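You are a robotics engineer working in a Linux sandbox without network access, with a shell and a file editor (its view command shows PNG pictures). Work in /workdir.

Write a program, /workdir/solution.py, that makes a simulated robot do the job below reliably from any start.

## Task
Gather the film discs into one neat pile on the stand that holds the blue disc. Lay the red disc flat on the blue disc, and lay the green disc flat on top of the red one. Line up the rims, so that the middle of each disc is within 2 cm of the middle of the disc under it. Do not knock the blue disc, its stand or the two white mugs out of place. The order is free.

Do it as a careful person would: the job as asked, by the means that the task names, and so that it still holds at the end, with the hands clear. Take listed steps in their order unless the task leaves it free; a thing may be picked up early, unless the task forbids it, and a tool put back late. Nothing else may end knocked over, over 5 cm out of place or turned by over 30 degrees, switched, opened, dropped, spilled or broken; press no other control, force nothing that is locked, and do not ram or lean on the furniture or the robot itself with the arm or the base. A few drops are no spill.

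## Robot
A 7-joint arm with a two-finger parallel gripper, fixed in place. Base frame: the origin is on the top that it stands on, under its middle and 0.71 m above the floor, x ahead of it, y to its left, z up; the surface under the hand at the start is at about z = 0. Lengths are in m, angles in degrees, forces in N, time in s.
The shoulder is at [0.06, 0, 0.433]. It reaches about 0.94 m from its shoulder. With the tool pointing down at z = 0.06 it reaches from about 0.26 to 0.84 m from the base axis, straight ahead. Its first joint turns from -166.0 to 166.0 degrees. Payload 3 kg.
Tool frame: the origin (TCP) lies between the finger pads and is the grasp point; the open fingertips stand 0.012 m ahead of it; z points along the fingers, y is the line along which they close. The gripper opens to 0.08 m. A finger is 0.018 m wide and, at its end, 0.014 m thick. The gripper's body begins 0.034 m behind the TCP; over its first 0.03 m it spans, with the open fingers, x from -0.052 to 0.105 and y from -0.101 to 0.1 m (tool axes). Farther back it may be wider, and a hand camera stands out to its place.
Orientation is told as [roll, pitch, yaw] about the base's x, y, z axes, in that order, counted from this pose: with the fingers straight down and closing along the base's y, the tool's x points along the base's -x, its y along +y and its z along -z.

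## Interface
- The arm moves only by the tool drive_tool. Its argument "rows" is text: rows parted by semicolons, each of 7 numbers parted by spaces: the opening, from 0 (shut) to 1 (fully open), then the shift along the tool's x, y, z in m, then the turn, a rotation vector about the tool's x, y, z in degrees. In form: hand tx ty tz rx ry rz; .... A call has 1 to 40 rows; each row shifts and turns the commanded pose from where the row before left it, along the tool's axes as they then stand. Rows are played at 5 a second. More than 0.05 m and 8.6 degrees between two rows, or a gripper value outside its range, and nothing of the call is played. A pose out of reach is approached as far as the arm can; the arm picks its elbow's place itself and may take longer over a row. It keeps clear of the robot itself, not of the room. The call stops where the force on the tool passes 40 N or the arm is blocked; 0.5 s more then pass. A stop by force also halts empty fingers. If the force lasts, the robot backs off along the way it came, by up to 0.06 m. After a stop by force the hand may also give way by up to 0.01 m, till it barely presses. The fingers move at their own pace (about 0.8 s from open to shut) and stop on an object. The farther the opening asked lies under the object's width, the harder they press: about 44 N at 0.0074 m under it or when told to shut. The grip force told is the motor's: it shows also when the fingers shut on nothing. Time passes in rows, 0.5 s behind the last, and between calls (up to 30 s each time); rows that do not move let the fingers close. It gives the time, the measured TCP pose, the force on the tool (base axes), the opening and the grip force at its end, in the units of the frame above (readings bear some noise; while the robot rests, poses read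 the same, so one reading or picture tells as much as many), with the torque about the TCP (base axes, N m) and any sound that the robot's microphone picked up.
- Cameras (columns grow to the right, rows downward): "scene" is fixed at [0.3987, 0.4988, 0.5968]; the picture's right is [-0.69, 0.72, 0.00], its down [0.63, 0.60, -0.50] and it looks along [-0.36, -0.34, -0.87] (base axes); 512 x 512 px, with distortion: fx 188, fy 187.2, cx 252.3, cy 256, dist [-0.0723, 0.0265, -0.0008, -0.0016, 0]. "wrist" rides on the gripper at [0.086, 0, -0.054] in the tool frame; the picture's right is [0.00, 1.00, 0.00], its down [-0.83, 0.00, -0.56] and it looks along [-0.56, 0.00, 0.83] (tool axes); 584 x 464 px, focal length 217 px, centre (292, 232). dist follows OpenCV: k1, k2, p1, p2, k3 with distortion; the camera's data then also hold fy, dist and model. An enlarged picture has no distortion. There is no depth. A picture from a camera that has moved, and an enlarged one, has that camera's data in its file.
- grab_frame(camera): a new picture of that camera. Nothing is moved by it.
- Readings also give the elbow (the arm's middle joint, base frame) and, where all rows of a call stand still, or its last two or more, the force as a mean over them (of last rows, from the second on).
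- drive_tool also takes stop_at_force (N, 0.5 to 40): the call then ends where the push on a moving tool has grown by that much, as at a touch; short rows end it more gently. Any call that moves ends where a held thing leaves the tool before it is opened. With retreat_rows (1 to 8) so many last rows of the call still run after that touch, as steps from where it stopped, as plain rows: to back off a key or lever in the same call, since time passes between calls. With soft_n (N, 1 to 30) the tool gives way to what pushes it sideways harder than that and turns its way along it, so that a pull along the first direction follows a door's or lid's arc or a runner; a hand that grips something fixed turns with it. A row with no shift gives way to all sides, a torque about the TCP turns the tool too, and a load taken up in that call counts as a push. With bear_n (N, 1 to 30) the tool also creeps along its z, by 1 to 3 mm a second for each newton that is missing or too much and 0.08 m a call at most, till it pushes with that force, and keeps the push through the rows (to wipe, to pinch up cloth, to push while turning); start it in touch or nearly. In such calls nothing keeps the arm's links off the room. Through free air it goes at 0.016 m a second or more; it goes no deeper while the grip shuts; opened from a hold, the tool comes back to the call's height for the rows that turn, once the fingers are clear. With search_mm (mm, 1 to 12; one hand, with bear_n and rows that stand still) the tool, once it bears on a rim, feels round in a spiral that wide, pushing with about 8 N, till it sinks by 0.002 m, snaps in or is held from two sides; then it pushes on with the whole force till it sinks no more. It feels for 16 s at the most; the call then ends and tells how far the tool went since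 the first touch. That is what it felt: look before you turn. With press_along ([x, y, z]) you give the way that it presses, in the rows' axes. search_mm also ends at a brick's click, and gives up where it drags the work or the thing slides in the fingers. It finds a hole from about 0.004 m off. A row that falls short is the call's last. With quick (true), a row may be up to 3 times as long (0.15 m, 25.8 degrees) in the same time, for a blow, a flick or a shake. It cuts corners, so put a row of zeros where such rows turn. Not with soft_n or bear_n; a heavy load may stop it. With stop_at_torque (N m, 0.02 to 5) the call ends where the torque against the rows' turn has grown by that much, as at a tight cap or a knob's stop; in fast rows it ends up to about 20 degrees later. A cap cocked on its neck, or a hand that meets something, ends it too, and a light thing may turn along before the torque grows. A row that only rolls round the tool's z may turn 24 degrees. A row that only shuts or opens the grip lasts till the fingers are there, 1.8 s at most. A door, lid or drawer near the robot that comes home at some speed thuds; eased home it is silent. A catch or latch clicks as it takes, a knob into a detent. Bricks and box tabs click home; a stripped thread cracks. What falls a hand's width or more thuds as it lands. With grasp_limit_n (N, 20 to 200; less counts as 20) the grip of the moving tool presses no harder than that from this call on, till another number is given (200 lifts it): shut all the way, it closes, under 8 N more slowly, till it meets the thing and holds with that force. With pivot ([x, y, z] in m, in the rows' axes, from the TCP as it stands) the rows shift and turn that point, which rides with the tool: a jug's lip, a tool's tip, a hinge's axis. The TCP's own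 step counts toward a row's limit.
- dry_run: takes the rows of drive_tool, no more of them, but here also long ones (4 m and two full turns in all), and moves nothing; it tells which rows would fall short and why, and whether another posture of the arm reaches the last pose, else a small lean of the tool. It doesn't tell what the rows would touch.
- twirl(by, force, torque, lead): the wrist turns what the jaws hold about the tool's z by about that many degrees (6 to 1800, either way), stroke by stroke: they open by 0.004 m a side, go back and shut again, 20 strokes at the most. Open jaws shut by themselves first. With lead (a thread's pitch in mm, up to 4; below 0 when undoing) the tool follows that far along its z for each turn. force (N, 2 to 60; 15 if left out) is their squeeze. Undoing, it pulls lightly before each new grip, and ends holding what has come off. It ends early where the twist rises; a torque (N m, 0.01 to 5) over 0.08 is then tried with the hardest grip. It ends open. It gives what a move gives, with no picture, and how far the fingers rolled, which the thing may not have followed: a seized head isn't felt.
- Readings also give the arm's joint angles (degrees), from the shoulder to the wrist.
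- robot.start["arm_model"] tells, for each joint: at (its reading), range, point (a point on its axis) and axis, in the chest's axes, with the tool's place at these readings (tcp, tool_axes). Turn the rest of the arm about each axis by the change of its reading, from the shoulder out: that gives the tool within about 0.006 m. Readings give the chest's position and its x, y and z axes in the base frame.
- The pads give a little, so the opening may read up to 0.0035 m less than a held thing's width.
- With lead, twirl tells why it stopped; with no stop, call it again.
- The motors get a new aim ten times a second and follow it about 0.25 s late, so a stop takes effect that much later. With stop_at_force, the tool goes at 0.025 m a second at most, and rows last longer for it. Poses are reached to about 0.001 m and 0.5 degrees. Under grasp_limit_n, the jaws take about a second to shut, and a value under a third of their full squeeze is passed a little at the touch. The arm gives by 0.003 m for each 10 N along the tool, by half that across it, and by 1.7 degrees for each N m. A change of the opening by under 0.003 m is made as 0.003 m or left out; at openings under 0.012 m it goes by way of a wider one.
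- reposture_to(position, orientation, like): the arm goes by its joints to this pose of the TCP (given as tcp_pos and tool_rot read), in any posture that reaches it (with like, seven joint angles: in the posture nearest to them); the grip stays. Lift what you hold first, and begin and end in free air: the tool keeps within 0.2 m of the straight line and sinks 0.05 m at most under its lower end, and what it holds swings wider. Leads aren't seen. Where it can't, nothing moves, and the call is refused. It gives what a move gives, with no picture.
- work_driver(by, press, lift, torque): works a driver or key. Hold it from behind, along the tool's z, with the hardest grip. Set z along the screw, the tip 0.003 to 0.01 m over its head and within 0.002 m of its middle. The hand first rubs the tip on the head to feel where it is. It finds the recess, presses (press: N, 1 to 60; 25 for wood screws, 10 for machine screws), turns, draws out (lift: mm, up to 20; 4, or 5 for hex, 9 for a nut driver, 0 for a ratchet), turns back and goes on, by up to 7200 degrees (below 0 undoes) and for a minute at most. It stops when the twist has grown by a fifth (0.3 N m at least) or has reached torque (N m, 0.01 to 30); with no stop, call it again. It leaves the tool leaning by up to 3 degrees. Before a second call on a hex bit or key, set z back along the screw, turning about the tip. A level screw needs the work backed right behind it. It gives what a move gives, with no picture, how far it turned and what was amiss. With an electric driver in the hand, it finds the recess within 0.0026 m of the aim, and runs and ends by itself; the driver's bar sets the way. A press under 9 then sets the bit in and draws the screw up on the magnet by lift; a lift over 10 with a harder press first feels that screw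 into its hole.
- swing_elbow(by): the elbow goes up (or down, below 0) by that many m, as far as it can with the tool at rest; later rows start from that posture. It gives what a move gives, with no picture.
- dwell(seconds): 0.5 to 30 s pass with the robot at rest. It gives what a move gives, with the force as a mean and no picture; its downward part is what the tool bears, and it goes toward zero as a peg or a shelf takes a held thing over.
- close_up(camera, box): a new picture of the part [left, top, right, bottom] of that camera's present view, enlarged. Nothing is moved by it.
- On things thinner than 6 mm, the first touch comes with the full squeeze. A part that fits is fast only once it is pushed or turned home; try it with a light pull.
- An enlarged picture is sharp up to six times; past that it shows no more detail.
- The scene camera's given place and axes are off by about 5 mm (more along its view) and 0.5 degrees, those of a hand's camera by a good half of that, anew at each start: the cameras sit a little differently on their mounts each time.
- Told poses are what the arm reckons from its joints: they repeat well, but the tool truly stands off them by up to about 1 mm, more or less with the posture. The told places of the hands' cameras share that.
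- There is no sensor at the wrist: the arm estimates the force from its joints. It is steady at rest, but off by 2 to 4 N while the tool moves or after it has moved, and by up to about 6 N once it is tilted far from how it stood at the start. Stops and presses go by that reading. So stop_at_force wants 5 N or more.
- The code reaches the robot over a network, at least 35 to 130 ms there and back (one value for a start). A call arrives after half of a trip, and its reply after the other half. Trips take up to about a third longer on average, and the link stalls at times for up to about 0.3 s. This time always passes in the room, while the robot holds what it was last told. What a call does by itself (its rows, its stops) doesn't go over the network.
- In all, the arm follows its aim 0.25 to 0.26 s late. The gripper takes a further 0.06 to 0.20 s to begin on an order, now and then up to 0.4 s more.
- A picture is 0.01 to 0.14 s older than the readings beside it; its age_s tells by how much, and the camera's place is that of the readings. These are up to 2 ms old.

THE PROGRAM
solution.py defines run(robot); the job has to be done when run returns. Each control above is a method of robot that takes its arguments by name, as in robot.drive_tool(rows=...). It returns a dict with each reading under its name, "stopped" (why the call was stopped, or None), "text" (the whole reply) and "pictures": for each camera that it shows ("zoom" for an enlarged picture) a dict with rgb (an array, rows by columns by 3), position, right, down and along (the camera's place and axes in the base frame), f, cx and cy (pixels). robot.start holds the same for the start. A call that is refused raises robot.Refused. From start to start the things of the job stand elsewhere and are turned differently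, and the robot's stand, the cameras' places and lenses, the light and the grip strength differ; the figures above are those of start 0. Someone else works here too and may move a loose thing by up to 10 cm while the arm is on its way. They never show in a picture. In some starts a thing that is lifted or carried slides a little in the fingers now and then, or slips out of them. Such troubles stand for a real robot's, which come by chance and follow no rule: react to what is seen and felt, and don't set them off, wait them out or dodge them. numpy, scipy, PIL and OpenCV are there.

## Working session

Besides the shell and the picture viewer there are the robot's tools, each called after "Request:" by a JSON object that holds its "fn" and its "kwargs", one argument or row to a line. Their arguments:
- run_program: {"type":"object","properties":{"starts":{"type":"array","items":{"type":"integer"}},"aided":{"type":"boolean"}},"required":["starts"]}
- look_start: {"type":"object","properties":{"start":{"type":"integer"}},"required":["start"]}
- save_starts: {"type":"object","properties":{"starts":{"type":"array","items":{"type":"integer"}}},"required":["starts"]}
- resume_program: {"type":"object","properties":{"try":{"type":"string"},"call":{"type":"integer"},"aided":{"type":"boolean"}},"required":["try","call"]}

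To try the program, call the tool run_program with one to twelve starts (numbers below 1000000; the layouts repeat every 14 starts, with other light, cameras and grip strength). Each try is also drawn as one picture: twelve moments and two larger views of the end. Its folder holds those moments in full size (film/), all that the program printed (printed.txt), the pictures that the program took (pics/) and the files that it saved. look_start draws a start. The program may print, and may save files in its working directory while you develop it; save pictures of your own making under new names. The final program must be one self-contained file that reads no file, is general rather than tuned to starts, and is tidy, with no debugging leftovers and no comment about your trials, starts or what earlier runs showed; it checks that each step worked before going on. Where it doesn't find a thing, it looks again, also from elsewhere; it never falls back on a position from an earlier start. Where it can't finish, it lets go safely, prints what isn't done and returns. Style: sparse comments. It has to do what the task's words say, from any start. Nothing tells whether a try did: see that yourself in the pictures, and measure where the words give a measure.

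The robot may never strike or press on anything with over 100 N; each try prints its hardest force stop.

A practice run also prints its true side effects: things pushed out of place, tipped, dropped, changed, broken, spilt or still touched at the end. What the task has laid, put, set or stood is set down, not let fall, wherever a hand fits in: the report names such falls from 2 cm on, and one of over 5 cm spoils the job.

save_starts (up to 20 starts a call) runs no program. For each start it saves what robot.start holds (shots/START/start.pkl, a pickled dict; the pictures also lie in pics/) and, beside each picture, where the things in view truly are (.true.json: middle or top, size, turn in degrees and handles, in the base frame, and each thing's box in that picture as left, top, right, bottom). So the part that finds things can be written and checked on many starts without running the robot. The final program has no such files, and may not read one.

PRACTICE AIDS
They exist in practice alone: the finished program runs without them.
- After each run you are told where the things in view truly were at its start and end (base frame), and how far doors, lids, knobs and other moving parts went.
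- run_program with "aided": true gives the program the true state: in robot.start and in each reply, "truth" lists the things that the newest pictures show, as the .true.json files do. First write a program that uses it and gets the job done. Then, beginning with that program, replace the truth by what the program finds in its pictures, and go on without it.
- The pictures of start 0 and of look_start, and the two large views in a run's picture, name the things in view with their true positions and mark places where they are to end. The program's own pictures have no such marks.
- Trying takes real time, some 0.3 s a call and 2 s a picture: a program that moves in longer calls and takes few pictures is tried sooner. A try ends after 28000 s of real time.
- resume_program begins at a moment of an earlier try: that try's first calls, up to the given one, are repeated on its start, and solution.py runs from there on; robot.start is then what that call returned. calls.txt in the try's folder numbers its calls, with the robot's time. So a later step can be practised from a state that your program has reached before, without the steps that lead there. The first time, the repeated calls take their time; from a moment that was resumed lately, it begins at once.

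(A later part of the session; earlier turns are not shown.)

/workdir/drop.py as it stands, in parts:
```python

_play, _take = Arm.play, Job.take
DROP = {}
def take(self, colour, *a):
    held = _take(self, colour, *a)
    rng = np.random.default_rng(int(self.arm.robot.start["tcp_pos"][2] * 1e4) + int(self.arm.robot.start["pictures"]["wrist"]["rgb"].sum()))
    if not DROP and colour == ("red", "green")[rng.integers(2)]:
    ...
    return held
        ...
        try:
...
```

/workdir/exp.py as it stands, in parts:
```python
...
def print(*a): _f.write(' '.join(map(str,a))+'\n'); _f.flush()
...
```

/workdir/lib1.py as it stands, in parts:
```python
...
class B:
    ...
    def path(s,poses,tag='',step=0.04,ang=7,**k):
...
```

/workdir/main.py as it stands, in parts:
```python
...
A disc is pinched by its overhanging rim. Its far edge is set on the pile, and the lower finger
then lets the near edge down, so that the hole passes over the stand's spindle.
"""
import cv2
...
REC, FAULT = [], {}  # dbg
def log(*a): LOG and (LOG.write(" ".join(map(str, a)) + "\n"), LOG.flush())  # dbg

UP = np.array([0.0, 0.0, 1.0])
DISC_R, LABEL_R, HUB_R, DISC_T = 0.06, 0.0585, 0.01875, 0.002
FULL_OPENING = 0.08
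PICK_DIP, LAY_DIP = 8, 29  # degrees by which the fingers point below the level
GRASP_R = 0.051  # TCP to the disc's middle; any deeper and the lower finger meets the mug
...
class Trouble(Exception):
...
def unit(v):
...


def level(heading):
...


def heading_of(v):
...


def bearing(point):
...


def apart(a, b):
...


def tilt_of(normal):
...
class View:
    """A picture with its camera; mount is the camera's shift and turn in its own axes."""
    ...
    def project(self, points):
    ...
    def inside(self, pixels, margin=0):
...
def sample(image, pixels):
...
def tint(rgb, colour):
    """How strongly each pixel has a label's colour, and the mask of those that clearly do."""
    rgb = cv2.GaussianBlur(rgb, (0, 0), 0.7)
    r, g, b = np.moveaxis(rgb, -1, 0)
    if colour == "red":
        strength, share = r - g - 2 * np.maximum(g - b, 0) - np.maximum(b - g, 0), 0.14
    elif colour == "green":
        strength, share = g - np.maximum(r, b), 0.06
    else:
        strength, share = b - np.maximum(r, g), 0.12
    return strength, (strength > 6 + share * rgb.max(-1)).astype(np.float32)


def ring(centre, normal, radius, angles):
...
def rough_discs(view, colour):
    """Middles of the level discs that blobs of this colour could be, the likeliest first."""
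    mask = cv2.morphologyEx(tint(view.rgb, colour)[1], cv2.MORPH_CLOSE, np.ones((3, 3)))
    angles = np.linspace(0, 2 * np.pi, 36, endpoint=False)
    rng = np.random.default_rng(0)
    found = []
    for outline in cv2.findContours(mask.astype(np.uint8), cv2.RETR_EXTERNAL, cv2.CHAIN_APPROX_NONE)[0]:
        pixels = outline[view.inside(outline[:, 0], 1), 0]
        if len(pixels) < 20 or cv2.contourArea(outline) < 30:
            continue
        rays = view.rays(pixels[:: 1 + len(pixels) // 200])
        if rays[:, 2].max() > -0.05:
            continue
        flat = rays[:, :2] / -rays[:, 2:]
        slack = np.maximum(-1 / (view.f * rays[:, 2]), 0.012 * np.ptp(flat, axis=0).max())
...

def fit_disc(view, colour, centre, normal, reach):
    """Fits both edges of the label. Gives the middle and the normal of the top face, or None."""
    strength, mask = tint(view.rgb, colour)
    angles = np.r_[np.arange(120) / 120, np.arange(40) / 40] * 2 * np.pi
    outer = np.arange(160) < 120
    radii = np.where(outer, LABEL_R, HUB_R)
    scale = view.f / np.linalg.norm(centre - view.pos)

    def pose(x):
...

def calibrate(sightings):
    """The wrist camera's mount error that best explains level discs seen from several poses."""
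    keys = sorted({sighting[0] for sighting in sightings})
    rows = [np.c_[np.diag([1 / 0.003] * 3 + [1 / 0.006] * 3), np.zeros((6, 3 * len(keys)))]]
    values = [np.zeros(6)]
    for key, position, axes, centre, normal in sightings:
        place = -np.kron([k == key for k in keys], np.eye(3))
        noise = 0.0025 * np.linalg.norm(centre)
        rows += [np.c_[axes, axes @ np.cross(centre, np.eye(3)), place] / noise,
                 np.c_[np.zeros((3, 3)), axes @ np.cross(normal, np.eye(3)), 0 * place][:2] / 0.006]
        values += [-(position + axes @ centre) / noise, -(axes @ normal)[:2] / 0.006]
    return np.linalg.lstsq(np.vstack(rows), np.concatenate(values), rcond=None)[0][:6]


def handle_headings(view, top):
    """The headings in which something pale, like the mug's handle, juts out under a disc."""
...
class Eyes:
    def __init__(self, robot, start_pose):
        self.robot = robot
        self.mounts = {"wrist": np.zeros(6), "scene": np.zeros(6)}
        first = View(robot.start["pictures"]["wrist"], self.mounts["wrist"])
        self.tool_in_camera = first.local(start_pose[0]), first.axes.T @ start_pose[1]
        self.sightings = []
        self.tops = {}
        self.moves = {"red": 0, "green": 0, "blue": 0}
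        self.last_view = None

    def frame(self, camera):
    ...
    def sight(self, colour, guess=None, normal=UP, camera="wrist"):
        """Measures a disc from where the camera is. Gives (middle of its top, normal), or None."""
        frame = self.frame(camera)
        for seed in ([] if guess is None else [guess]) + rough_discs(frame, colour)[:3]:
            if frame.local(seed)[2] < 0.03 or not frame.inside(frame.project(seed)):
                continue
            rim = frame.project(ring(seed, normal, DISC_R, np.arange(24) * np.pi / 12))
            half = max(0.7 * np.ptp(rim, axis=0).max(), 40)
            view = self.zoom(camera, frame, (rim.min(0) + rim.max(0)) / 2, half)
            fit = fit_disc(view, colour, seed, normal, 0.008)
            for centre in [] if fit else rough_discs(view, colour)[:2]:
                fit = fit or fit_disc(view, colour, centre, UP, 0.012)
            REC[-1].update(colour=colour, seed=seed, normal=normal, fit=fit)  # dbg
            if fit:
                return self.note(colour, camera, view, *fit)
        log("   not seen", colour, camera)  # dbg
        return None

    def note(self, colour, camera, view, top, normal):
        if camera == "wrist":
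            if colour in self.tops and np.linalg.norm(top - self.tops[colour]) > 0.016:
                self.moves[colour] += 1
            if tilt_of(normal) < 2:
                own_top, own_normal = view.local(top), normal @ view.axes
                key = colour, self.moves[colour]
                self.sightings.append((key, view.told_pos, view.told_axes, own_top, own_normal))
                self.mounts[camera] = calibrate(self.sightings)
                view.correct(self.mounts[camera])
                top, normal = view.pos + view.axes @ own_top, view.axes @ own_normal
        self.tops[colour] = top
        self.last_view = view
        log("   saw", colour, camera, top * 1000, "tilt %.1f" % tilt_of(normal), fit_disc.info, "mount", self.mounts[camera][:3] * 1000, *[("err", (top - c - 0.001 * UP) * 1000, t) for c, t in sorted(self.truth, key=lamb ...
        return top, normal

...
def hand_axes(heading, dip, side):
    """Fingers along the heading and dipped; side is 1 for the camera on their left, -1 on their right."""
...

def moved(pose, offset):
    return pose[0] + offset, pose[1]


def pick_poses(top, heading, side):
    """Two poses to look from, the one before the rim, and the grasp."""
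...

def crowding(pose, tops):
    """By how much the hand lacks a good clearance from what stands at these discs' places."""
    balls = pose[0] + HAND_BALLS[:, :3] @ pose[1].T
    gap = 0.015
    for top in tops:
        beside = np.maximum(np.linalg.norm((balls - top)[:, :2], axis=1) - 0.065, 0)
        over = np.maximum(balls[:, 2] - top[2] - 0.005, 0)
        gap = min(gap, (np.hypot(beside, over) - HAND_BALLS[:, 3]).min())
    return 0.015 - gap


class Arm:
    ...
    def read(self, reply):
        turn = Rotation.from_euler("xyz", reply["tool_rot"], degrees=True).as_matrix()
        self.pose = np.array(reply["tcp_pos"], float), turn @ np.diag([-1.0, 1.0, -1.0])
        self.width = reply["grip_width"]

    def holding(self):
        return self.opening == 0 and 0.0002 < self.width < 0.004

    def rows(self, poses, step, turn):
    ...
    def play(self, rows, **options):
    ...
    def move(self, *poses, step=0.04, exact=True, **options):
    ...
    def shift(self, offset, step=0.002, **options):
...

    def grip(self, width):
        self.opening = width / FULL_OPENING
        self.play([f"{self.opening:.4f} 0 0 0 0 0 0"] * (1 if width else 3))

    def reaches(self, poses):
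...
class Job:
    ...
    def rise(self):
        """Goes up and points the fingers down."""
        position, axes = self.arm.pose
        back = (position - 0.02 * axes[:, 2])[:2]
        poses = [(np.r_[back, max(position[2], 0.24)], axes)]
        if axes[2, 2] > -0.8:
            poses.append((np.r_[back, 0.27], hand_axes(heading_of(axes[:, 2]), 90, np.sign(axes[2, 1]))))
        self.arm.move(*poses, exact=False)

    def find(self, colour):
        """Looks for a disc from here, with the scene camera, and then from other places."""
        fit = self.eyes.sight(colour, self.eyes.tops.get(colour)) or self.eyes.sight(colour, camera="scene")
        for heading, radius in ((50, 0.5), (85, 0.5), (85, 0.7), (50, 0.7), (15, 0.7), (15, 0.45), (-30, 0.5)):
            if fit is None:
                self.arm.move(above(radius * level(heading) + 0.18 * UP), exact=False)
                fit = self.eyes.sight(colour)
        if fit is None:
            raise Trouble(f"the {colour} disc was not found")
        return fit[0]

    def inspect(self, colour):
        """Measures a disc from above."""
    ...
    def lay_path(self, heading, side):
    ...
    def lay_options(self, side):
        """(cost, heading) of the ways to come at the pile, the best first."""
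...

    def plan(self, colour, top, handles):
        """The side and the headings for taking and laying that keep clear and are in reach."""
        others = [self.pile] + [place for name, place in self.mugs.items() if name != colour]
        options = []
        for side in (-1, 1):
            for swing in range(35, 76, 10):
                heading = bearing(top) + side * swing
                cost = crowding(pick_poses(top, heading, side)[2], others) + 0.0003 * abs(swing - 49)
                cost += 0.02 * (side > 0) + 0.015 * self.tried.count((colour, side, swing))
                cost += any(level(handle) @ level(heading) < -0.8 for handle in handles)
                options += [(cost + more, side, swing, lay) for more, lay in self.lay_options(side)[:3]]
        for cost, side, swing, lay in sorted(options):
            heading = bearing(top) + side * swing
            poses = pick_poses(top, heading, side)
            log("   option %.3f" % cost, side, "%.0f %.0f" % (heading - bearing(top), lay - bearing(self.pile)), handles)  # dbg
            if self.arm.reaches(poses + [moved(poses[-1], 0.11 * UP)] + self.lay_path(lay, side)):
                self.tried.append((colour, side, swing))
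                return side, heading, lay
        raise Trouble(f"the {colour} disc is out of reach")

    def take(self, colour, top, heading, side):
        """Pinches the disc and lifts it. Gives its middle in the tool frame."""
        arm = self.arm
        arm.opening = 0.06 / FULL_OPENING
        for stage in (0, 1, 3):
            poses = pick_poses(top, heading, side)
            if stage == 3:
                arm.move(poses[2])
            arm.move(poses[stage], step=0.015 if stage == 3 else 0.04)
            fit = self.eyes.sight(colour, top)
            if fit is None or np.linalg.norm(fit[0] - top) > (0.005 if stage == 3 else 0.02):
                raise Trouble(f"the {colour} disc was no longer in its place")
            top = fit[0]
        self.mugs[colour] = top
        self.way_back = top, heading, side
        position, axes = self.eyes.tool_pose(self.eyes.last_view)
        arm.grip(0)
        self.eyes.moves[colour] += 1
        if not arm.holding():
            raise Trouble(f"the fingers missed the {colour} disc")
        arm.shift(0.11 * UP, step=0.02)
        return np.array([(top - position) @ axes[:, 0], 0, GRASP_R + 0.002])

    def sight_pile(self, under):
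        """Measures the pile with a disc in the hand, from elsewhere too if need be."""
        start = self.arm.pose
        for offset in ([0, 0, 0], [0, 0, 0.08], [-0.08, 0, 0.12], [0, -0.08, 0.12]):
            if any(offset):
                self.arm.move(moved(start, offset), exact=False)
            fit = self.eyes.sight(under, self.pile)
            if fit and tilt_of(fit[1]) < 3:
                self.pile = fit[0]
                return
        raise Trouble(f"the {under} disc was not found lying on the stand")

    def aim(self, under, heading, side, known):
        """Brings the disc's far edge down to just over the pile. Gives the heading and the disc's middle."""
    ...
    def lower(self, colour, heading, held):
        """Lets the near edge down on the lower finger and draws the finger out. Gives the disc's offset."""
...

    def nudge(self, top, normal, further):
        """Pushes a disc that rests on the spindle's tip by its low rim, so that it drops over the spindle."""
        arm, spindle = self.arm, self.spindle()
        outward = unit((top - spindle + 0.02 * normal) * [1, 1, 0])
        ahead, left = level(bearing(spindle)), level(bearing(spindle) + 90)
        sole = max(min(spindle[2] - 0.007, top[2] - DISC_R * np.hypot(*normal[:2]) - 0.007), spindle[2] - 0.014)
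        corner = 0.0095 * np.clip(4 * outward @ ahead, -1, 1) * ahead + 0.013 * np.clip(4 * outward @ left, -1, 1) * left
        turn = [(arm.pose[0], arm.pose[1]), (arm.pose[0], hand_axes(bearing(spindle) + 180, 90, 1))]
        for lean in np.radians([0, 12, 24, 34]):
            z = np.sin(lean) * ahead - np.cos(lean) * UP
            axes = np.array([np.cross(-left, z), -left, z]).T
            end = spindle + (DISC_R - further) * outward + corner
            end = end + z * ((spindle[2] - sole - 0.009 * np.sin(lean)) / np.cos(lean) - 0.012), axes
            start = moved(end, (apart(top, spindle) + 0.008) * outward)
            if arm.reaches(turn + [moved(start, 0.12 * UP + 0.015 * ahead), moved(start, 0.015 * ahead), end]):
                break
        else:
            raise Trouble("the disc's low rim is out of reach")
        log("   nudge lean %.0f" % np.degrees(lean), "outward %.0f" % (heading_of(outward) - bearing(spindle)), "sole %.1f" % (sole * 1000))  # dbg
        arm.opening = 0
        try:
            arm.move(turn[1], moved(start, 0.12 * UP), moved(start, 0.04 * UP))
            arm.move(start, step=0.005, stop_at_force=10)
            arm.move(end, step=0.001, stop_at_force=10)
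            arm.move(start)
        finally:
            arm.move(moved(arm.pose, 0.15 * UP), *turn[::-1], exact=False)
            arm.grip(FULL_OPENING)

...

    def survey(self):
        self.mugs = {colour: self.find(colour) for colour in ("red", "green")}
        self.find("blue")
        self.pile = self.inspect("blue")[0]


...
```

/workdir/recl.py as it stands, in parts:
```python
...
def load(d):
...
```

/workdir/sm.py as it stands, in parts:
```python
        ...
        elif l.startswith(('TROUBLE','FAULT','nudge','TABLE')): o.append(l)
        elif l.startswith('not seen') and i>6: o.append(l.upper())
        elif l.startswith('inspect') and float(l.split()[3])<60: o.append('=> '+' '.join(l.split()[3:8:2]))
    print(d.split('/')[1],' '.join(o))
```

View /workdir/m.png

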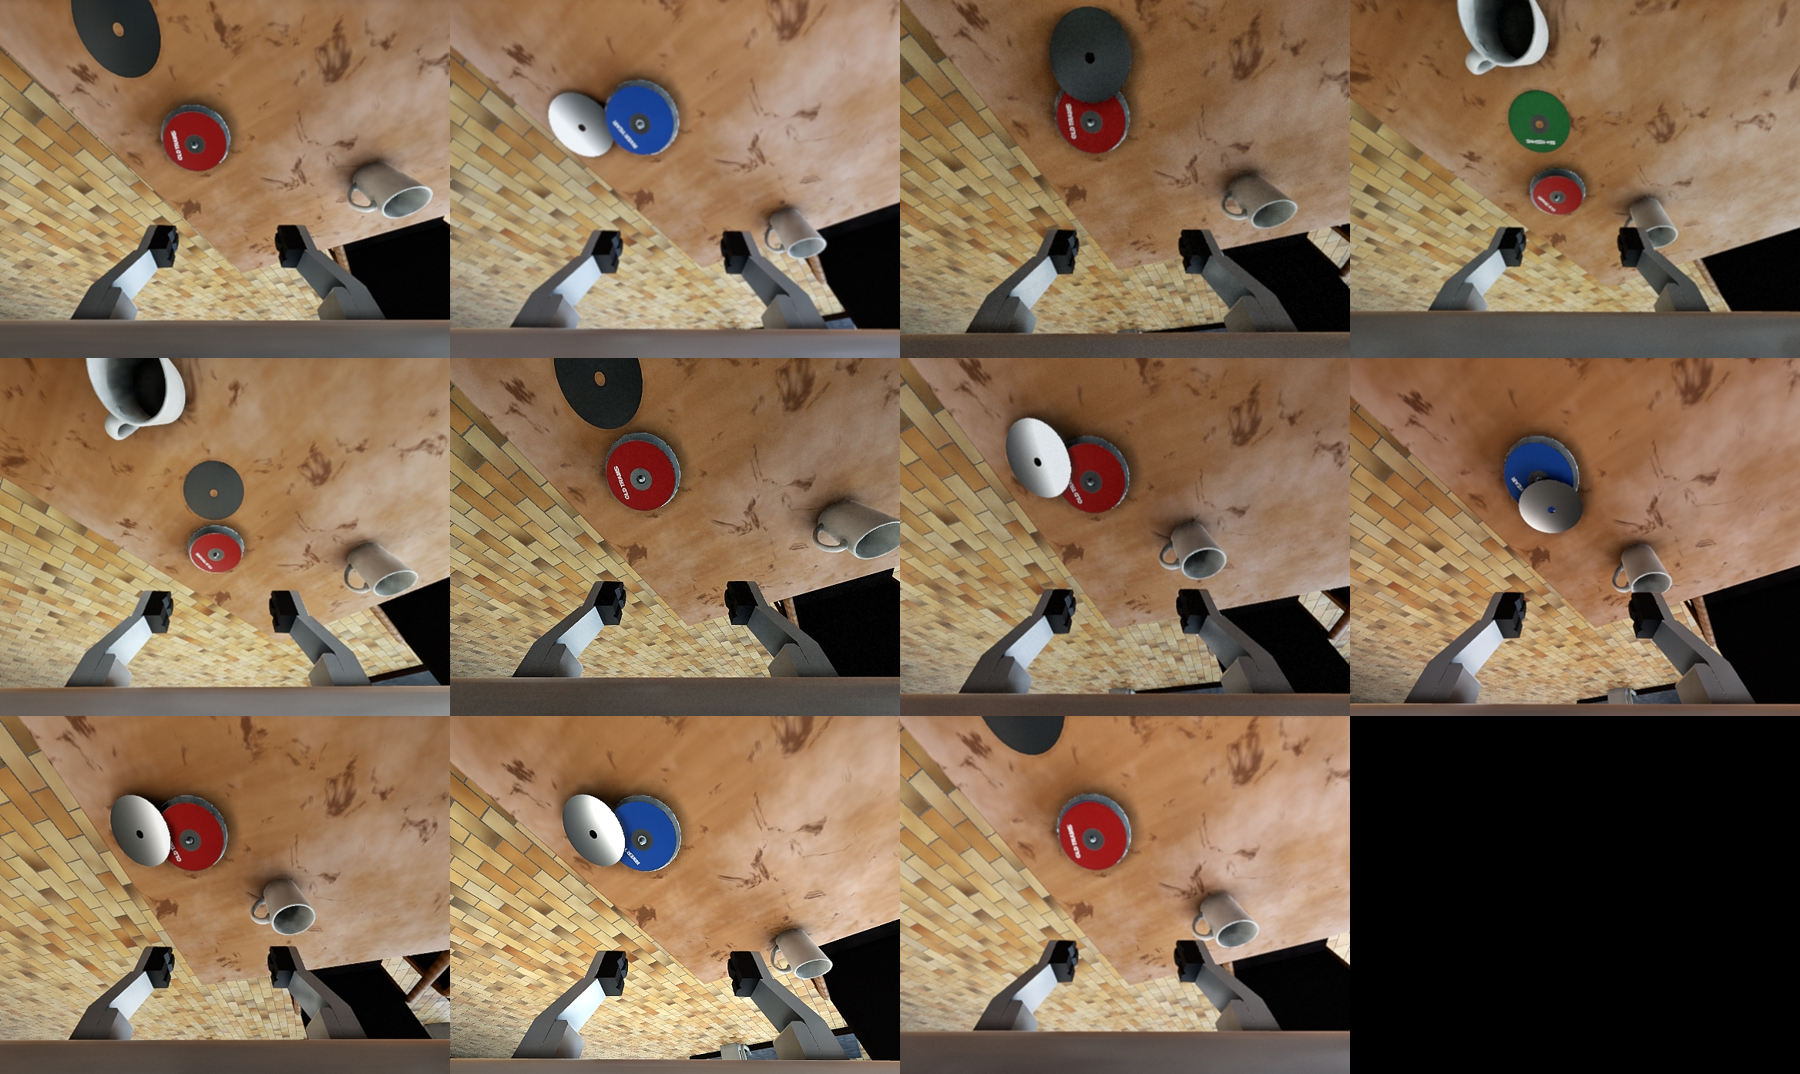

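```bash
cd /workdir; cp main.py main_v1.py; python - <<'E'
s=open('main.py').read()
def rep(a,b):
    global s
    assert s.count(a)==1,(s.count(a),a)
    s=s.replace(a,b)

rep('''then lets the near edge down, so that the hole passes over the stand's spindle.
''','''then lets the near edge down, so that the hole passes over the stand's spindle. A disc that has
fallen is lifted by its hole and rim and set back on its mug.
''')
rep("DISC_R, LABEL_R, HUB_R, DISC_T = 0.06, 0.0585, 0.01875, 0.002\nFULL_OPENING = 0.08",
    "DISC_R, LABEL_R, HUB_R, HOLE_R, DISC_T = 0.06, 0.0585, 0.01875, 0.0075, 0.002\nBARE = \"bare\"  # the face without a label\nFULL_OPENING, PART_OPENING = 0.08, 0.06")
rep('''    """How strongly each pixel has a label's colour, and the mask of those that clearly do."""
    rgb = cv2.GaussianBlur(rgb, (0, 0), 0.7)
    r, g, b = np.moveaxis(rgb, -1, 0)
''','''    """How strongly each pixel has a face's colour, and the mask of those that clearly do."""
    rgb = cv2.GaussianBlur(rgb, (0, 0), 0.7)
    r, g, b = np.moveaxis(rgb, -1, 0)
    if colour == BARE:
        chroma = np.ptp(rgb, axis=-1)
        return 255 - chroma, (chroma < 4 + 0.2 * rgb.max(-1)).astype(np.float32)
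''')
i=s.index("def fit_disc("); j=s.index("def calibrate(")
s=s[:i]+'''def twin(eye, centre, normal):
    """The other pose in which a disc shows the same outline."""
    inward = DISC_R * unit(np.cross(normal, np.cross(eye - centre, normal)))
    axis = unit(unit(centre + inward - eye) + unit(centre - inward - eye))
    flip = 2 * np.outer(axis, axis) - np.eye(3)
    return eye + flip @ (centre - eye), flip @ normal


def fit_disc(view, colour, centre, expected, reach):
    """Fits the outer and inner edge of the upper face. Gives its middle and normal, or None."""
    strength, mask = tint(view.rgb, colour)
    angles = np.r_[np.arange(120) / 120, np.arange(40) / 40] * 2 * np.pi
    outer = np.arange(160) < 120
    radii = np.where(outer, DISC_R, HOLE_R) if colour == BARE else np.where(outer, LABEL_R, HUB_R)
    scale = view.f / np.linalg.norm(centre - view.pos)
    normal = expected

    def pose(x):
        return centre + x[:3], unit(normal + np.r_[x[3:], 0])

    def misses(x):
        return ((view.project(ring(*pose(x), radii[ok], angles[ok])) - edges[ok]) * across[ok]).sum(1)

    for share in (1, 1, 0.5, 0.25, 0):
        span = int(max(share * reach * scale, 4))
        points = view.project(ring(centre, normal, radii, angles))
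        across = unit((view.project(ring(centre, normal, radii, angles + 0.01)) - points)[:, ::-1] * [1, -1])
        off_face = view.project(ring(centre, normal, radii + np.where(outer, 1e-3, -1e-3), angles)) - points
        across *= np.sign((across * off_face).sum(1))[:, None]
        steps = np.arange(-span - 3, span + 3.01, 0.5)
        grid = points[:, None] + steps[:, None] * across[:, None]
        profile, coloured = np.maximum(sample(strength, grid), 0), sample(mask, grid) > 0.5
        if colour == BARE:
            shades = np.array([sample(channel, grid[~outer]) for channel in np.moveaxis(view.rgb, -1, 0)])
            profile[~outer] = -np.abs(shades - shades[..., :3].mean(-1, keepdims=True)).max(0)
            coloured[~outer] = profile[~outer] > 0.5 * profile[~outer].min(1, keepdims=True)
        drop = (profile[:, :-12] - profile[:, 12:]) * (coloured[:, :-12] & ~coloured[:, 12:])
        at = drop.argmax(1)
        window = np.take_along_axis(profile, at[:, None] + np.arange(13), 1)
        left = (window - window[:, -1:]) / np.maximum(window[:, :1] - window[:, -1:], 1e-3)
        edges = points + across * (steps[at] + 0.5 * np.clip(left, 0, 1).sum(1) - 0.25)[:, None]
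        ok = (drop.max(1) > 6) & view.inside(edges, 4)
        if (ok & outer).sum() < 35:
            return None
        x = least_squares(lambda x: np.r_[misses(x), 10 * (pose(x)[1] - expected)], np.zeros(5), loss="cauchy",
                          f_scale=max(0.6, span / 8), x_scale=[1e-3] * 3 + [0.02] * 2).x
        close = np.abs(misses(x)) < max(1.0, 0.0004 * scale)
        centre, normal = max(pose(x), twin(view.pos, *pose(x)), key=lambda found: found[1] @ expected)
    on_outer, on_inner = (close & outer[ok]).sum(), (close & ~outer[ok]).sum()
    fit_disc.info = int(on_outer), int(on_inner)  # dbg
    return (centre, normal) if on_outer >= 60 and (on_inner >= 14 or colour != BARE) else None


'''+s[j:]

rep('''        self.moves = {"red": 0, "green": 0, "blue": 0}
''','''        self.faces = {colour: colour for colour in ("red", "green", "blue")}
        self.moves = dict.fromkeys(self.faces, 0)
''')
rep('''        frame = self.frame(camera)
        for seed in ([] if guess is None else [guess]) + rough_discs(frame, colour)[:3]:''','''        frame, face = self.frame(camera), self.faces[colour]
        for seed in ([] if guess is None else [guess]) + rough_discs(frame, face)[:3]:''')
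rep('''            fit = fit_disc(view, colour, seed, normal, 0.008)
            for centre in [] if fit else rough_discs(view, colour)[:2]:
                fit = fit or fit_disc(view, colour, centre, UP, 0.012)
            REC[-1].update(colour=colour,''','''            fit = fit_disc(view, face, seed, normal, 0.008)
            for centre in [] if fit else rough_discs(view, face)[:2]:
                fit = fit or fit_disc(view, face, centre, UP, 0.012)
            REC[-1].update(colour=face,''')
rep('''        log("   not seen", colour, camera)  # dbg
        return None
''','''        log("   not seen", face, camera)  # dbg
        return None

    def spot(self, colour, camera="wrist"):
        """Looks all over the picture for a disc; one that has been moved may lie either way up."""
        for face in (colour, BARE) if self.moves[colour] else (colour,):
            self.faces[colour] = face
            fit = self.sight(colour, camera=camera)
            if fit:
                return fit
        self.faces[colour] = colour
        return None
''')
rep('''            if tilt_of(normal) < 2:
                own_top''','''            if tilt_of(normal) < 2 and self.faces[colour] != BARE:
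                own_top''')
rep('''log("   saw", colour, camera''','''log("   saw", self.faces[colour], camera''')

rep('''def moved(pose, offset):''','''def neutral(position):
    """Fingers down and the wrist in the middle of its range, from where it can turn to any heading."""
    return position, hand_axes(bearing(position) + 135, 90, 1)


def moved(pose, offset):''')
rep('''def crowding(pose, tops):''','''def hook_pose(top, normal, swing, side):
    """With the fingers part open, the corner of one is in the hole and the other is beside the rim."""
    ahead = unit(np.cross(level(bearing(top) + swing + 90), normal))
    x, z = unit(ahead + normal), unit(ahead - normal)
    axes = np.array([x, np.cross(z, x), z]).T
    return top - DISC_T * normal - axes @ [-0.009, -side * (PART_OPENING / 2 + 0.0065), 0.012], axes


def crowding(pose, tops):''')
rep('''        self.width = reply["grip_width"]

    def holding(self):
        return self.opening == 0 and 0.0002 < self.width < 0.004
''','''        self.holding = reply["grasp_force"] > 8 and reply["grip_width"] > 0.0002
''')
s=s.replace("arm.holding()","arm.holding")
rep('''    def grip(self, width):
        self.opening = width / FULL_OPENING
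        self.play([f"{self.opening:.4f} 0 0 0 0 0 0"] * (1 if width else 3))
''','''    def grip(self, width, **options):
        self.opening = width / FULL_OPENING
        self.play([f"{self.opening:.4f} 0 0 0 0 0 0"] * (1 if width else 3), **options)
''')
rep('''        poses = [(np.r_[back, max(position[2], 0.24)], axes)]
        if axes[2, 2] > -0.8:
            poses.append((np.r_[back, 0.27], hand_axes(heading_of(axes[:, 2]), 90, np.sign(axes[2, 1]))))
        self.arm.move(*poses, exact=False)
''','''        self.arm.move((np.r_[back, max(position[2], 0.24)], axes), neutral(np.r_[back, 0.27]), exact=False)
''')
rep('''        fit = self.eyes.sight(colour, self.eyes.tops.get(colour)) or self.eyes.sight(colour, camera="scene")
''','''        fit = self.eyes.spot(colour) or self.eyes.spot(colour, "scene")
''')
rep('''                fit = self.eyes.sight(colour)
        if fit is None:''','''                fit = self.eyes.spot(colour)
        if fit is None:''')

i=s.index("    def plan(self"); j=s.index("    def sight_pile(")
s=s[:i]+'''    def plan(self, colour, top):
        """(heading, side) for taking and for laying that keep clear and are in reach, and poses between."""
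        handles = handle_headings(self.eyes.last_view, top)
        others = [self.pile] + [place for name, place in self.mugs.items() if name != colour]
        turn = -1 if self.eyes.faces[colour] == BARE else 1
        options = []
        for side in (-1, 1):
            lays = self.lay_options(turn * side)[:3]
            for swing in range(35, 76, 10):
                heading = bearing(top) + side * swing
                cost = crowding(pick_poses(top, heading, side)[2], others) + 0.0003 * abs(swing - 49)
                cost += 0.02 * (turn * side > 0) + 0.015 * self.tried.count((colour, side, swing))
                cost += any(level(handle) @ level(heading) < -0.8 for handle in handles)
                options += [(cost + more, side, swing, lay) for more, lay in lays]
        between = [neutral(np.r_[(top + self.pile)[:2] / 2, 0.26])] if turn < 0 else []
        for cost, side, swing, lay in sorted(options):
            heading = bearing(top) + side * swing
            poses = pick_poses(top, heading, side)
            log("   option %.3f" % cost, side, "%.0f %.0f" % (heading - bearing(top), lay - bearing(self.pile)), handles)  # dbg
            if self.arm.reaches(poses + [moved(poses[-1], 0.11 * UP)] + between + self.lay_path(lay, turn * side)):
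                self.tried.append((colour, side, swing))
                return (heading, side), (lay, turn * side), between
        raise Trouble(f"the {colour} disc is out of reach")

    def confirm(self, colour, top, tolerance, normal=UP):
        fit = self.eyes.sight(colour, top, normal)
        if fit is None or np.linalg.norm(fit[0] - top) > tolerance:
            raise Trouble(f"the {colour} disc was no longer in its place")
        return fit[0]

    def take(self, colour, top, heading, side):
        """Pinches the disc and lifts it. Gives its middle in the tool frame."""
        arm = self.arm
        arm.opening = PART_OPENING / FULL_OPENING
        for stage, step, tolerance in ((0, 0.04, 0.02), (1, 0.04, 0.02), (2, 0.04, None), (3, 0.015, 0.005)):
            grasp = pick_poses(top, heading, side)[stage]
            arm.move(grasp, step=step)
            if tolerance and self.eyes.faces[colour] != BARE:  # the bare face is a mirror from the side
                top = self.confirm(colour, top, tolerance)
        self.mugs[colour], self.way_back = top, grasp
        arm.grip(0)
        self.eyes.moves[colour] += 1
        if not arm.holding:
            raise Trouble(f"the fingers missed the {colour} disc")
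        position, axes = arm.pose
        arm.shift(0.11 * UP, step=0.02)
        return np.array([(top - position) @ axes[:, 0], 0, GRASP_R + 0.002])

'''+s[j:]

i=s.index("    def nudge(self"); j=s.index("    def survey(")
s=s[:i]+'''    def nudge(self, top, normal):
        """Pushes a disc that rests on the spindle's tip by its low rim, so that it drops over the spindle."""
        arm, spindle = self.arm, self.spindle()
        outward = unit((top - spindle + 0.02 * normal) * [1, 1, 0])
        ahead, left = level(bearing(spindle)), level(bearing(spindle) + 90)
        corner = 0.0095 * np.clip(4 * outward @ ahead, -1, 1) * ahead + 0.013 * np.clip(4 * outward @ left, -1, 1) * left
        rim = np.r_[top[:2], spindle[2]] + DISC_R * outward + corner
        for lean in np.radians([0, 12, 24, 34]):
            z = np.sin(lean) * ahead - np.cos(lean) * UP
            touch = rim + z * ((0.007 - 0.009 * np.sin(lean)) / np.cos(lean) - 0.012), np.c_[np.cross(z, left), -left, z]
            start, end = moved(touch, 0.008 * outward), moved(touch, -max(apart(top, spindle), 0.005) * outward)
            way_in = [neutral(arm.pose[0]), moved(start, 0.12 * UP), moved(start, 0.04 * UP)]
            if arm.reaches([moved(pose, 0.015 * ahead) for pose in way_in + [start]]):
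                break
        else:
            raise Trouble("the disc's low rim is out of reach")
        log("   nudge lean %.0f" % np.degrees(lean), "outward %.0f" % (heading_of(outward) - bearing(spindle)))  # dbg
        arm.opening = 0
        arm.move(*way_in)
        try:
            arm.move(start, step=0.005, stop_at_force=10)
            arm.move(end, step=0.001, stop_at_force=10)
        finally:
            arm.move(start, moved(start, 0.14 * UP), exact=False)
            arm.grip(FULL_OPENING)

    def plan_hook(self, colour, top, normal):
        """The swing and side for hooking a disc that keep clear and are in reach."""
        things = [self.pile, *self.mugs.values()]
        options = []
        for side in (-1, 1):
            for swing in range(0, -301, -30):
                pose = hook_pose(top, normal, swing, side)
                room = min(apart(pose[0] + side * 0.04 * pose[1][:, 1], thing) for thing in things)
                cost = crowding(pose, things) + 0.3 * max(0.09 - room, 0) + 0.00005 * abs(swing + 25)
                options.append((cost + 0.004 * self.tried.count((colour, side, swing)), side, swing))
        for cost, side, swing in sorted(options):
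            pose = hook_pose(top, normal, swing, side)
            log("   option %.3f hook" % cost, side, swing)  # dbg
            if self.arm.reaches([neutral(self.arm.pose[0]), moved(pose, 0.14 * UP), pose]):
                self.tried.append((colour, side, swing))
                return swing, side
        raise Trouble(f"the {colour} disc has fallen out of reach")

    def fetch(self, colour, top, normal):
        """Lifts a fallen disc by its hole and rim and sets it back on its mug."""
        arm = self.arm
        swing, side = self.plan_hook(colour, top, normal)
        pose = hook_pose(top, normal, swing, side)
        arm.opening = PART_OPENING / FULL_OPENING
        arm.move(neutral(arm.pose[0]), moved(pose, 0.14 * UP), exact=False)
        arm.move(moved(pose, 0.04 * normal), step=0.02)
        pose = hook_pose(self.confirm(colour, top, 0.01, normal), normal, swing, side)
        self.eyes.moves[colour] += 1
        arm.move(moved(pose, 0.008 * normal), step=0.005, stop_at_force=10)
        arm.move(moved(pose, 0.006 * normal))
        log("   hover err", (arm.pose[0] - pose[0] - 0.006 * normal) @ pose[1] * 1000)  # dbg
        arm.move(moved(pose, -0.002 * normal), step=0.002, exact=False)
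        log("   depth %.1f" % ((arm.pose[0] - pose[0]) @ normal * 1000), arm.reply["force"])  # dbg
        self.way_back = hook_pose(self.mugs[colour], UP, -25, side)
        arm.grip(0.044, grasp_limit_n=20)
        log("   hooked", arm.reply["grip_width"], arm.reply["grasp_force"])  # dbg
        if not arm.holding:
            raise Trouble(f"the finger missed the hole of the {colour} disc")
        arm.shift(0.025 * unit((top - self.pile) * [1, 1, 0]) + 0.007 * UP, step=0.005)
        arm.move(moved(arm.pose, 0.14 * UP), hook_pose(top + 0.16 * UP, UP, (swing - 25) / 2, side), exact=False)
        self.let_go()
        self.eyes.tops[colour] = self.mugs[colour]

    def let_go(self):
        """Sets a disc that is held back on its mug, opens the hand and backs off."""
        arm = self.arm
        if arm.holding:
            arm.move((np.r_[arm.pose[0][:2], max(arm.pose[0][2], 0.2)], arm.pose[1]),
                     moved(self.way_back, 0.11 * UP), exact=False)
            arm.move(moved(self.way_back, 0.002 * UP), step=0.01, exact=False)
        if arm.opening * FULL_OPENING < PART_OPENING:
            arm.grip(PART_OPENING, grasp_limit_n=200)
        if arm.pose[0][2] < 0.16:
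            arm.shift(-0.03 * arm.pose[1][:, 2], step=0.01, exact=False)

    def transfer(self, colour, under, top):
        """Brings a disc from its mug to the pile, label up. Gives its offset from the spindle."""
        pick, (heading, side), between = self.plan(colour, top)
        held = self.take(colour, top, *pick)
        if between:
            self.arm.move(*between)
            self.eyes.faces[colour] = colour
            self.way_back = pick_poses(top, 2 * bearing(top) - pick[0], side)[-1]
        return self.lower(colour, *self.aim(under, heading, side, held))

    def pile_up(self, colour, under):
        """Looks where the disc is and does what that calls for, till it lies flat on the pile."""
        offset, why = np.zeros(3), "it does not lie flat on the pile"
        for steps_left in range(14, -1, -1):
            top, normal = self.inspect(colour)
            height = top[2] - self.pile[2] - DISC_T
            log("inspect", colour, "height %.1f tilt %.1f apart %.1f" % (height * 1000, tilt_of(normal), apart(top, self.pile) * 1000), self.eyes.faces[colour], self.arm.reply["clock"])  # dbg
            centred = apart(top, self.pile) < 0.016
            if centred and tilt_of(normal) < 2.5 and abs(height) < 0.004:
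                self.pile, self.off_spindle = top, offset
                return
            if not steps_left:
                break
            try:
                if tilt_of(normal) < 5 and height > 0.04:
                    offset = self.transfer(colour, under, top)
                elif centred:
                    self.nudge(top, normal)
                else:
                    self.fetch(colour, top, normal)
            except Trouble as trouble:
                why = trouble
                log("TROUBLE", why)  # dbg
                self.let_go()
            self.rise()
        raise Trouble(why)

'''+s[j:]
open('main.py','w').write(s)
E
python - <<'E'
import sys; sys.path.insert(0,'/workdir')
import os; os.chdir('/workdir')
import main as M, recl, numpy as np, time, json, glob
from PIL import Image
# regression of the new fit on recorded zooms
import main_v1
n=0; worst=0; t=0
for d in ['029_start10','015_start43','015_start47','015_start50','013_start29','013_start40']:
    for r in recl.load(d):
        if 'colour' not in r: continue
        v=M.View(r['pic'],r['mount']); t0=time.time()
        fit=M.fit_disc(v,r['colour'],r['seed'],r['normal'],0.008)
        for c in [] if fit else M.rough_discs(v,r['colour'])[:2]: fit=fit or M.fit_disc(v,r['colour'],c,M.UP,0.012)
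        t+=time.time()-t0; n+=1
        if (fit is None)!=(r['fit'] is None): print(d,'changed',r['fit'],fit)
        elif fit:
            e=np.linalg.norm(fit[0]-r['fit'][0])
            if e>0.0004: print(d,r['colour'],r['camera'],'%.1f'%(e*1000),M.tilt_of(fit[1]),M.tilt_of(r['fit'][1]),M.fit_disc.info)
print(n,t/n)
for s in [0,1,2,3,4,5,6,7,8,9,11]:
    f=sorted(glob.glob('runs/029_start%d/pics/*_wrist.png'%s))[-1]
    p=json.load(open(f[:-3]+'json')); p['rgb']=np.array(Image.open(f).convert('RGB'))
    v=M.View(p,np.zeros(6)); t0=time.time()
    R=M.rough_discs(v,M.BARE)
    print(s,'%.2f'%(time.time()-t0),[(c*1000,(lambda f: f and (f[0]*1000,round(M.tilt_of(f[1]),1),M.fit_disc.info))(M.fit_disc(v,M.BARE,c,M.UP,0.012))) for c in R])
E
```

```text
029_start10 red scene 1.2 0.17868860939814207 0.17903838007263342 (120, 40)
029_start10 red wrist 11.3 0.1656387941085267 50.37017930083946 (120, 40)
130 0.052534881004920375
0 0.08 [(array([575.5, 409.9,  -0.6]), (array([574.6, 410. ,   0.6]), np.float64(0.8), (77, 40)))]
1 0.09 []
2 0.07 [(array([463.4, 534.9,  25. ]), (array([467. , 529.8,  25.5]), np.float64(17.8), (115, 32))), (array([-82.1, 662.7,   4.4]), None)]
3 0.08 [(array([545.9, 324.8,   2.1]), None)]
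4 0.10 [(array([549.6, 452.9,  -4.7]), (array([549.3, 451.4,   0.7]), np.float64(0.3), (120, 38))), (array([634.8, 291.2,  47.5]), None)]
5 0.08 [(array([558.2, 398.4,  -0.3]), (array([557.4, 398.5,   1.9]), np.float64(0.7), (72, 40)))]
6 0.10 [(array([611.5, 562.7, -17.5]), (array([596.3, 555. ,  28. ]), np.float64(14.9), (115, 17)))]
7 0.07 [(array([200.7, 841. ,  23.2]), None)]
8 0.07 [(array([147.6, 659.5, -10.3]), None)]
9 0.06 []
11 0.11 [(array([612. , 446.8,  -4.5]), None)]
```

```bash
cd /workdir; python - <<'E'
import main as M, numpy as np, json, glob, cv2
from PIL import Image
W=Image.new('RGB',(584*3,464*2))
for i,s in enumerate([1,6,7,8,9,2]):
    f=sorted(glob.glob('runs/029_start%d/pics/*_wrist.png'%s))[-1]
    rgb=np.array(Image.open(f).convert('RGB'))
    m=M.tint(rgb.astype(np.float32),M.BARE)[1]
    o=(rgb*0.5).astype(np.uint8); o[m>0]=(0,255,255)
    W.paste(Image.fromarray(o),((i%3)*584,(i//3)*464))
W.save('m.png')
E
```

```text
(no output)
```

View /workdir/m.png

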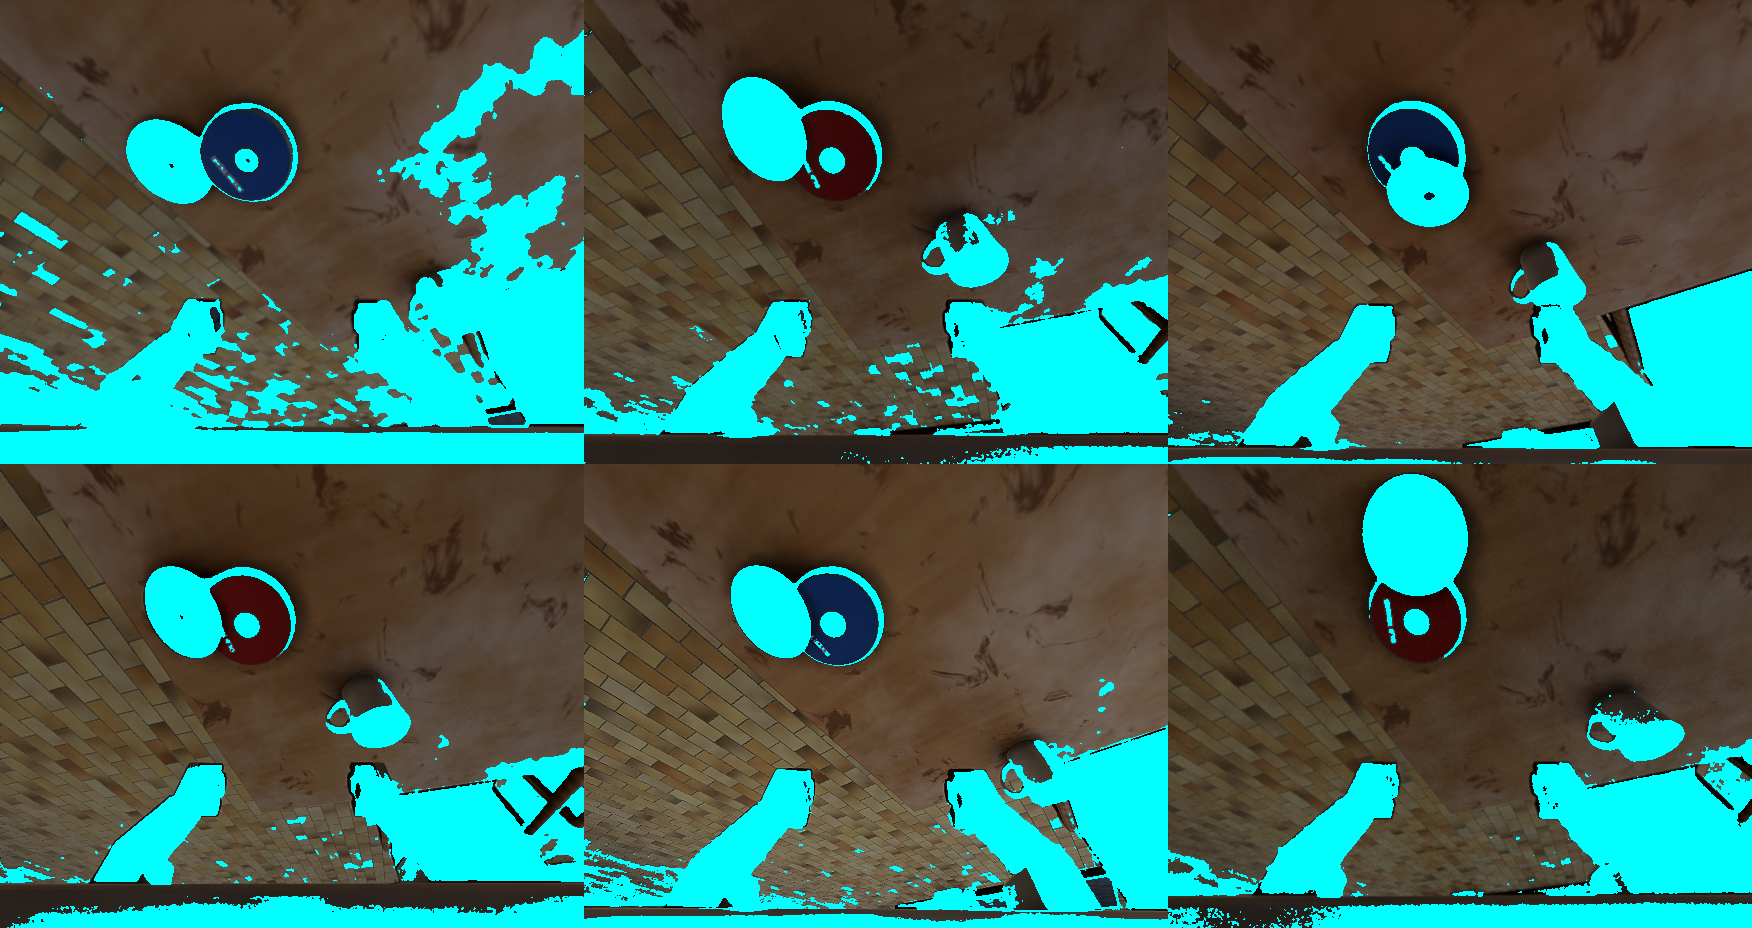

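```bash
cd /workdir; python - <<'E'
s=open('main.py').read()
def rep(a,b):
    global s
    assert s.count(a)==1,(s.count(a),a)
    s=s.replace(a,b)
rep('''np.ones((3, 3)))
    angles''','''np.ones((3, 3)))
    if colour == BARE:  # parts it from the stand's thin grey rim
        brush = cv2.getStructuringElement(cv2.MORPH_ELLIPSE, (int(0.03 * view.f) * 2 + 1,) * 2)
        mask = cv2.morphologyEx(mask.astype(np.uint8), cv2.MORPH_OPEN, brush).astype(np.float32)
    angles''')
rep("chroma < 4 + 0.2 * rgb.max(-1)","chroma < 6 + 0.15 * rgb.max(-1)")
open('main.py','w').write(s)
E
cat > t_bare.py <<'E'
import main as M, numpy as np, json, glob, time, sys
from PIL import Image
fs=[sorted(glob.glob('runs/029_start%d/pics/*_%s.png'%(s,c)))[-1] for c in ('wrist','scene') for s in [0,1,2,3,4,5,6,7,8,9,11]]+sorted(glob.glob('runs/013_start40/pics/*_wrist.png'))[-9:]
for f in fs:
    p=json.load(open(f[:-3]+'json')); p['rgb']=np.array(Image.open(f).convert('RGB'))
    v=M.View(p,np.zeros(6)); t0=time.time()
    R=M.rough_discs(v,M.BARE)
    print(f[5:],'%.2f'%(time.time()-t0),*[(str(c*1000),(lambda f: f and '%s %.1f %s'%(f[0]*1000,M.tilt_of(f[1]),M.fit_disc.info))(M.fit_disc(v,M.BARE,c,M.UP,0.012))) for c in R])
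E
python t_bare.py
```

```text
029_start0/pics/089_wrist.png 0.06 ('[575.6 409.8  -0.8]', '[574.6 410.    0.6] 0.8 (77, 40)')
029_start1/pics/036_wrist.png 0.07 ('[546.7 579.6  14.9]', '[546.2 578.9  15.4] 2.0 (96, 18)')
029_start2/pics/088_wrist.png 0.07 ('[-89.1 664.9  -0.5]', None) ('[462.5 535.3  27.5]', '[467.  529.8  25.5] 17.8 (115, 32)') ('[627.8 897.1 248.5]', None) ('[-182.8  543.9   68. ]', None)
029_start3/pics/090_wrist.png 0.06
029_start4/pics/091_wrist.png 0.07 ('[549.9 453.6  -7. ]', '[549.3 451.4   0.7] 0.3 (120, 38)') ('[ 40.  708.9   5.9]', None) ('[634.9 290.9  46.9]', None)
029_start5/pics/095_wrist.png 0.06 ('[558.2 398.4  -0.1]', '[557.4 398.5   1.9] 0.7 (72, 40)') ('[-94.8 503.7   1.6]', None)
029_start6/pics/089_wrist.png 0.07 ('[172.6 630.5   1.7]', None) ('[618.2 565.  -32.5]', '[596.3 555.   28. ] 14.9 (115, 17)')
029_start7/pics/035_wrist.png 0.05 ('[449.  697.4  28.2]', '[445.4 699.3  34.5] 9.7 (100, 38)')
029_start8/pics/091_wrist.png 0.07 ('[144.8 661.8 -13.9]', None) ('[545.2 623.2  11.4]', '[554.2 622.4  19.7] 15.8 (101, 26)') ('[-45.5 495.6 160.4]', None) ('[-469.7  629.3  -63.9]', None) ('[-341.4  687.6   25.5]', None)
029_start9/pics/036_wrist.png 0.07 ('[589.9 600.5 -51.5]', '[556.1 589.9  25.7] 14.8 (117, 40)') ('[211.9 616.6 217.6]', None)
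029_start11/pics/088_wrist.png 0.06 ('[612.5 446.8  -5.7]', None) ('[ 25.2 716.2  -5. ]', None)
029_start0/pics/088_scene.png 0.06
029_start1/pics/035_scene.png 0.06 ('[555.5 586.1 -23.3]', '[547.4 589.8  11.7] 4.5 (105, 38)') ('[-774.9  303.8   97.9]', None)
029_start2/pics/087_scene.png 0.07 ('[-75.3 617.1 -88.9]', None) ('[941.8  90.9  72.6]', None) ('[-778.6  360.8   86.9]', None)
029_start3/pics/089_scene.png 0.05
029_start4/pics/090_scene.png 0.06
029_start5/pics/094_scene.png 0.06
029_start6/pics/088_scene.png 0.06
029_start7/pics/034_scene.png 0.05
029_start8/pics/090_scene.png 0.05
029_start9/pics/035_scene.png 0.05
029_start11/pics/087_scene.png 0.05 ('[570.5 336.7  62.4]', None)
013_start40/pics/034_wrist.png 0.07 ('[266.5 524.4  -4.7]', '[265.6 525.   -2.9] 0.7 (60, 20)') ('[132.1 786.7 -18.5]', None) ('[460.6 560.5  42.5]', None)
013_start40/pics/036_wrist.png 0.06 ('[266.2 524.4  -4.1]', '[265.5 525.1  -3.1] 0.8 (60, 20)') ('[131.4 786.  -18. ]', None) ('[461.6 560.4  41.6]', None)
013_start40/pics/040_wrist.png 0.07 ('[265.4 539.5 -27. ]', '[265.8 527.   -3.8] 0.8 (120, 40)') ('[ 63.  947.4 -62.9]', None) ('[-96.  673.9  53. ]', None)
013_start40/pics/043_wrist.png 0.06 ('[273.7 533.8 -17. ]', '[265.4 528.9  -2.2] 0.8 (120, 38)') ('[164.6 907.9 -65. ]', None) ('[477.  544.4  28.3]', None)
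013_start40/pics/045_wrist.png 0.06 ('[270.5 524.8 -11.7]', '[266.6 526.4  -4.3] 0.7 (83, 40)') ('[158.7 802.2 -60.4]', None) ('[459.1 557.4  48. ]', None)
013_start40/pics/048_wrist.png 0.06 ('[264.4 523.3  -0.9]', '[265.4 523.9  -0.5] 0.7 (120, 31)') ('[  6.4 861.2 -54.9]', None)
013_start40/pics/050_wrist.png 0.07
013_start40/pics/053_wrist.png 0.06 ('[264.3 536.9 -14.6]', '[266.1 524.1  -3.2] 0.4 (94, 40)')
013_start40/pics/055_wrist.png 0.05
```

```bash
cd /workdir; python - <<'E'
s=open('sm.py').read()
s=s.replace("elif l.startswith('held'): o.append('h'+re.sub(r\"\\('true', array|[(),]| +(?= )\",'',l[4:]))","elif l.startswith('held') and len(sys.argv)>2: o.append('h'+re.sub(r\"\\('true', array|[(),]| +(?= )\",'',l[4:]))\n        elif l.startswith(('hover','depth','hooked')): o.append(re.sub(' +',' ',l))\n        elif l.startswith('saw bare'): o.append('B'+re.sub(' +',' ',l[l.index('tilt')+4:l.index('mount')]+(l[l.index('err')+11:] if 'err' in l else '')))")
s=s.replace("o.append('=> '+' '.join(l.split()[3:8:2]))","o.append('=> '+' '.join(l.split()[3:8:2]))").replace("o.append(l.upper())","o.append('-'+l.split()[2][0]+l.split()[3][0])")
open('sm.py','w').write(s)
E
cat main.py drop.py > solution.py
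```

```text
(no output)
```

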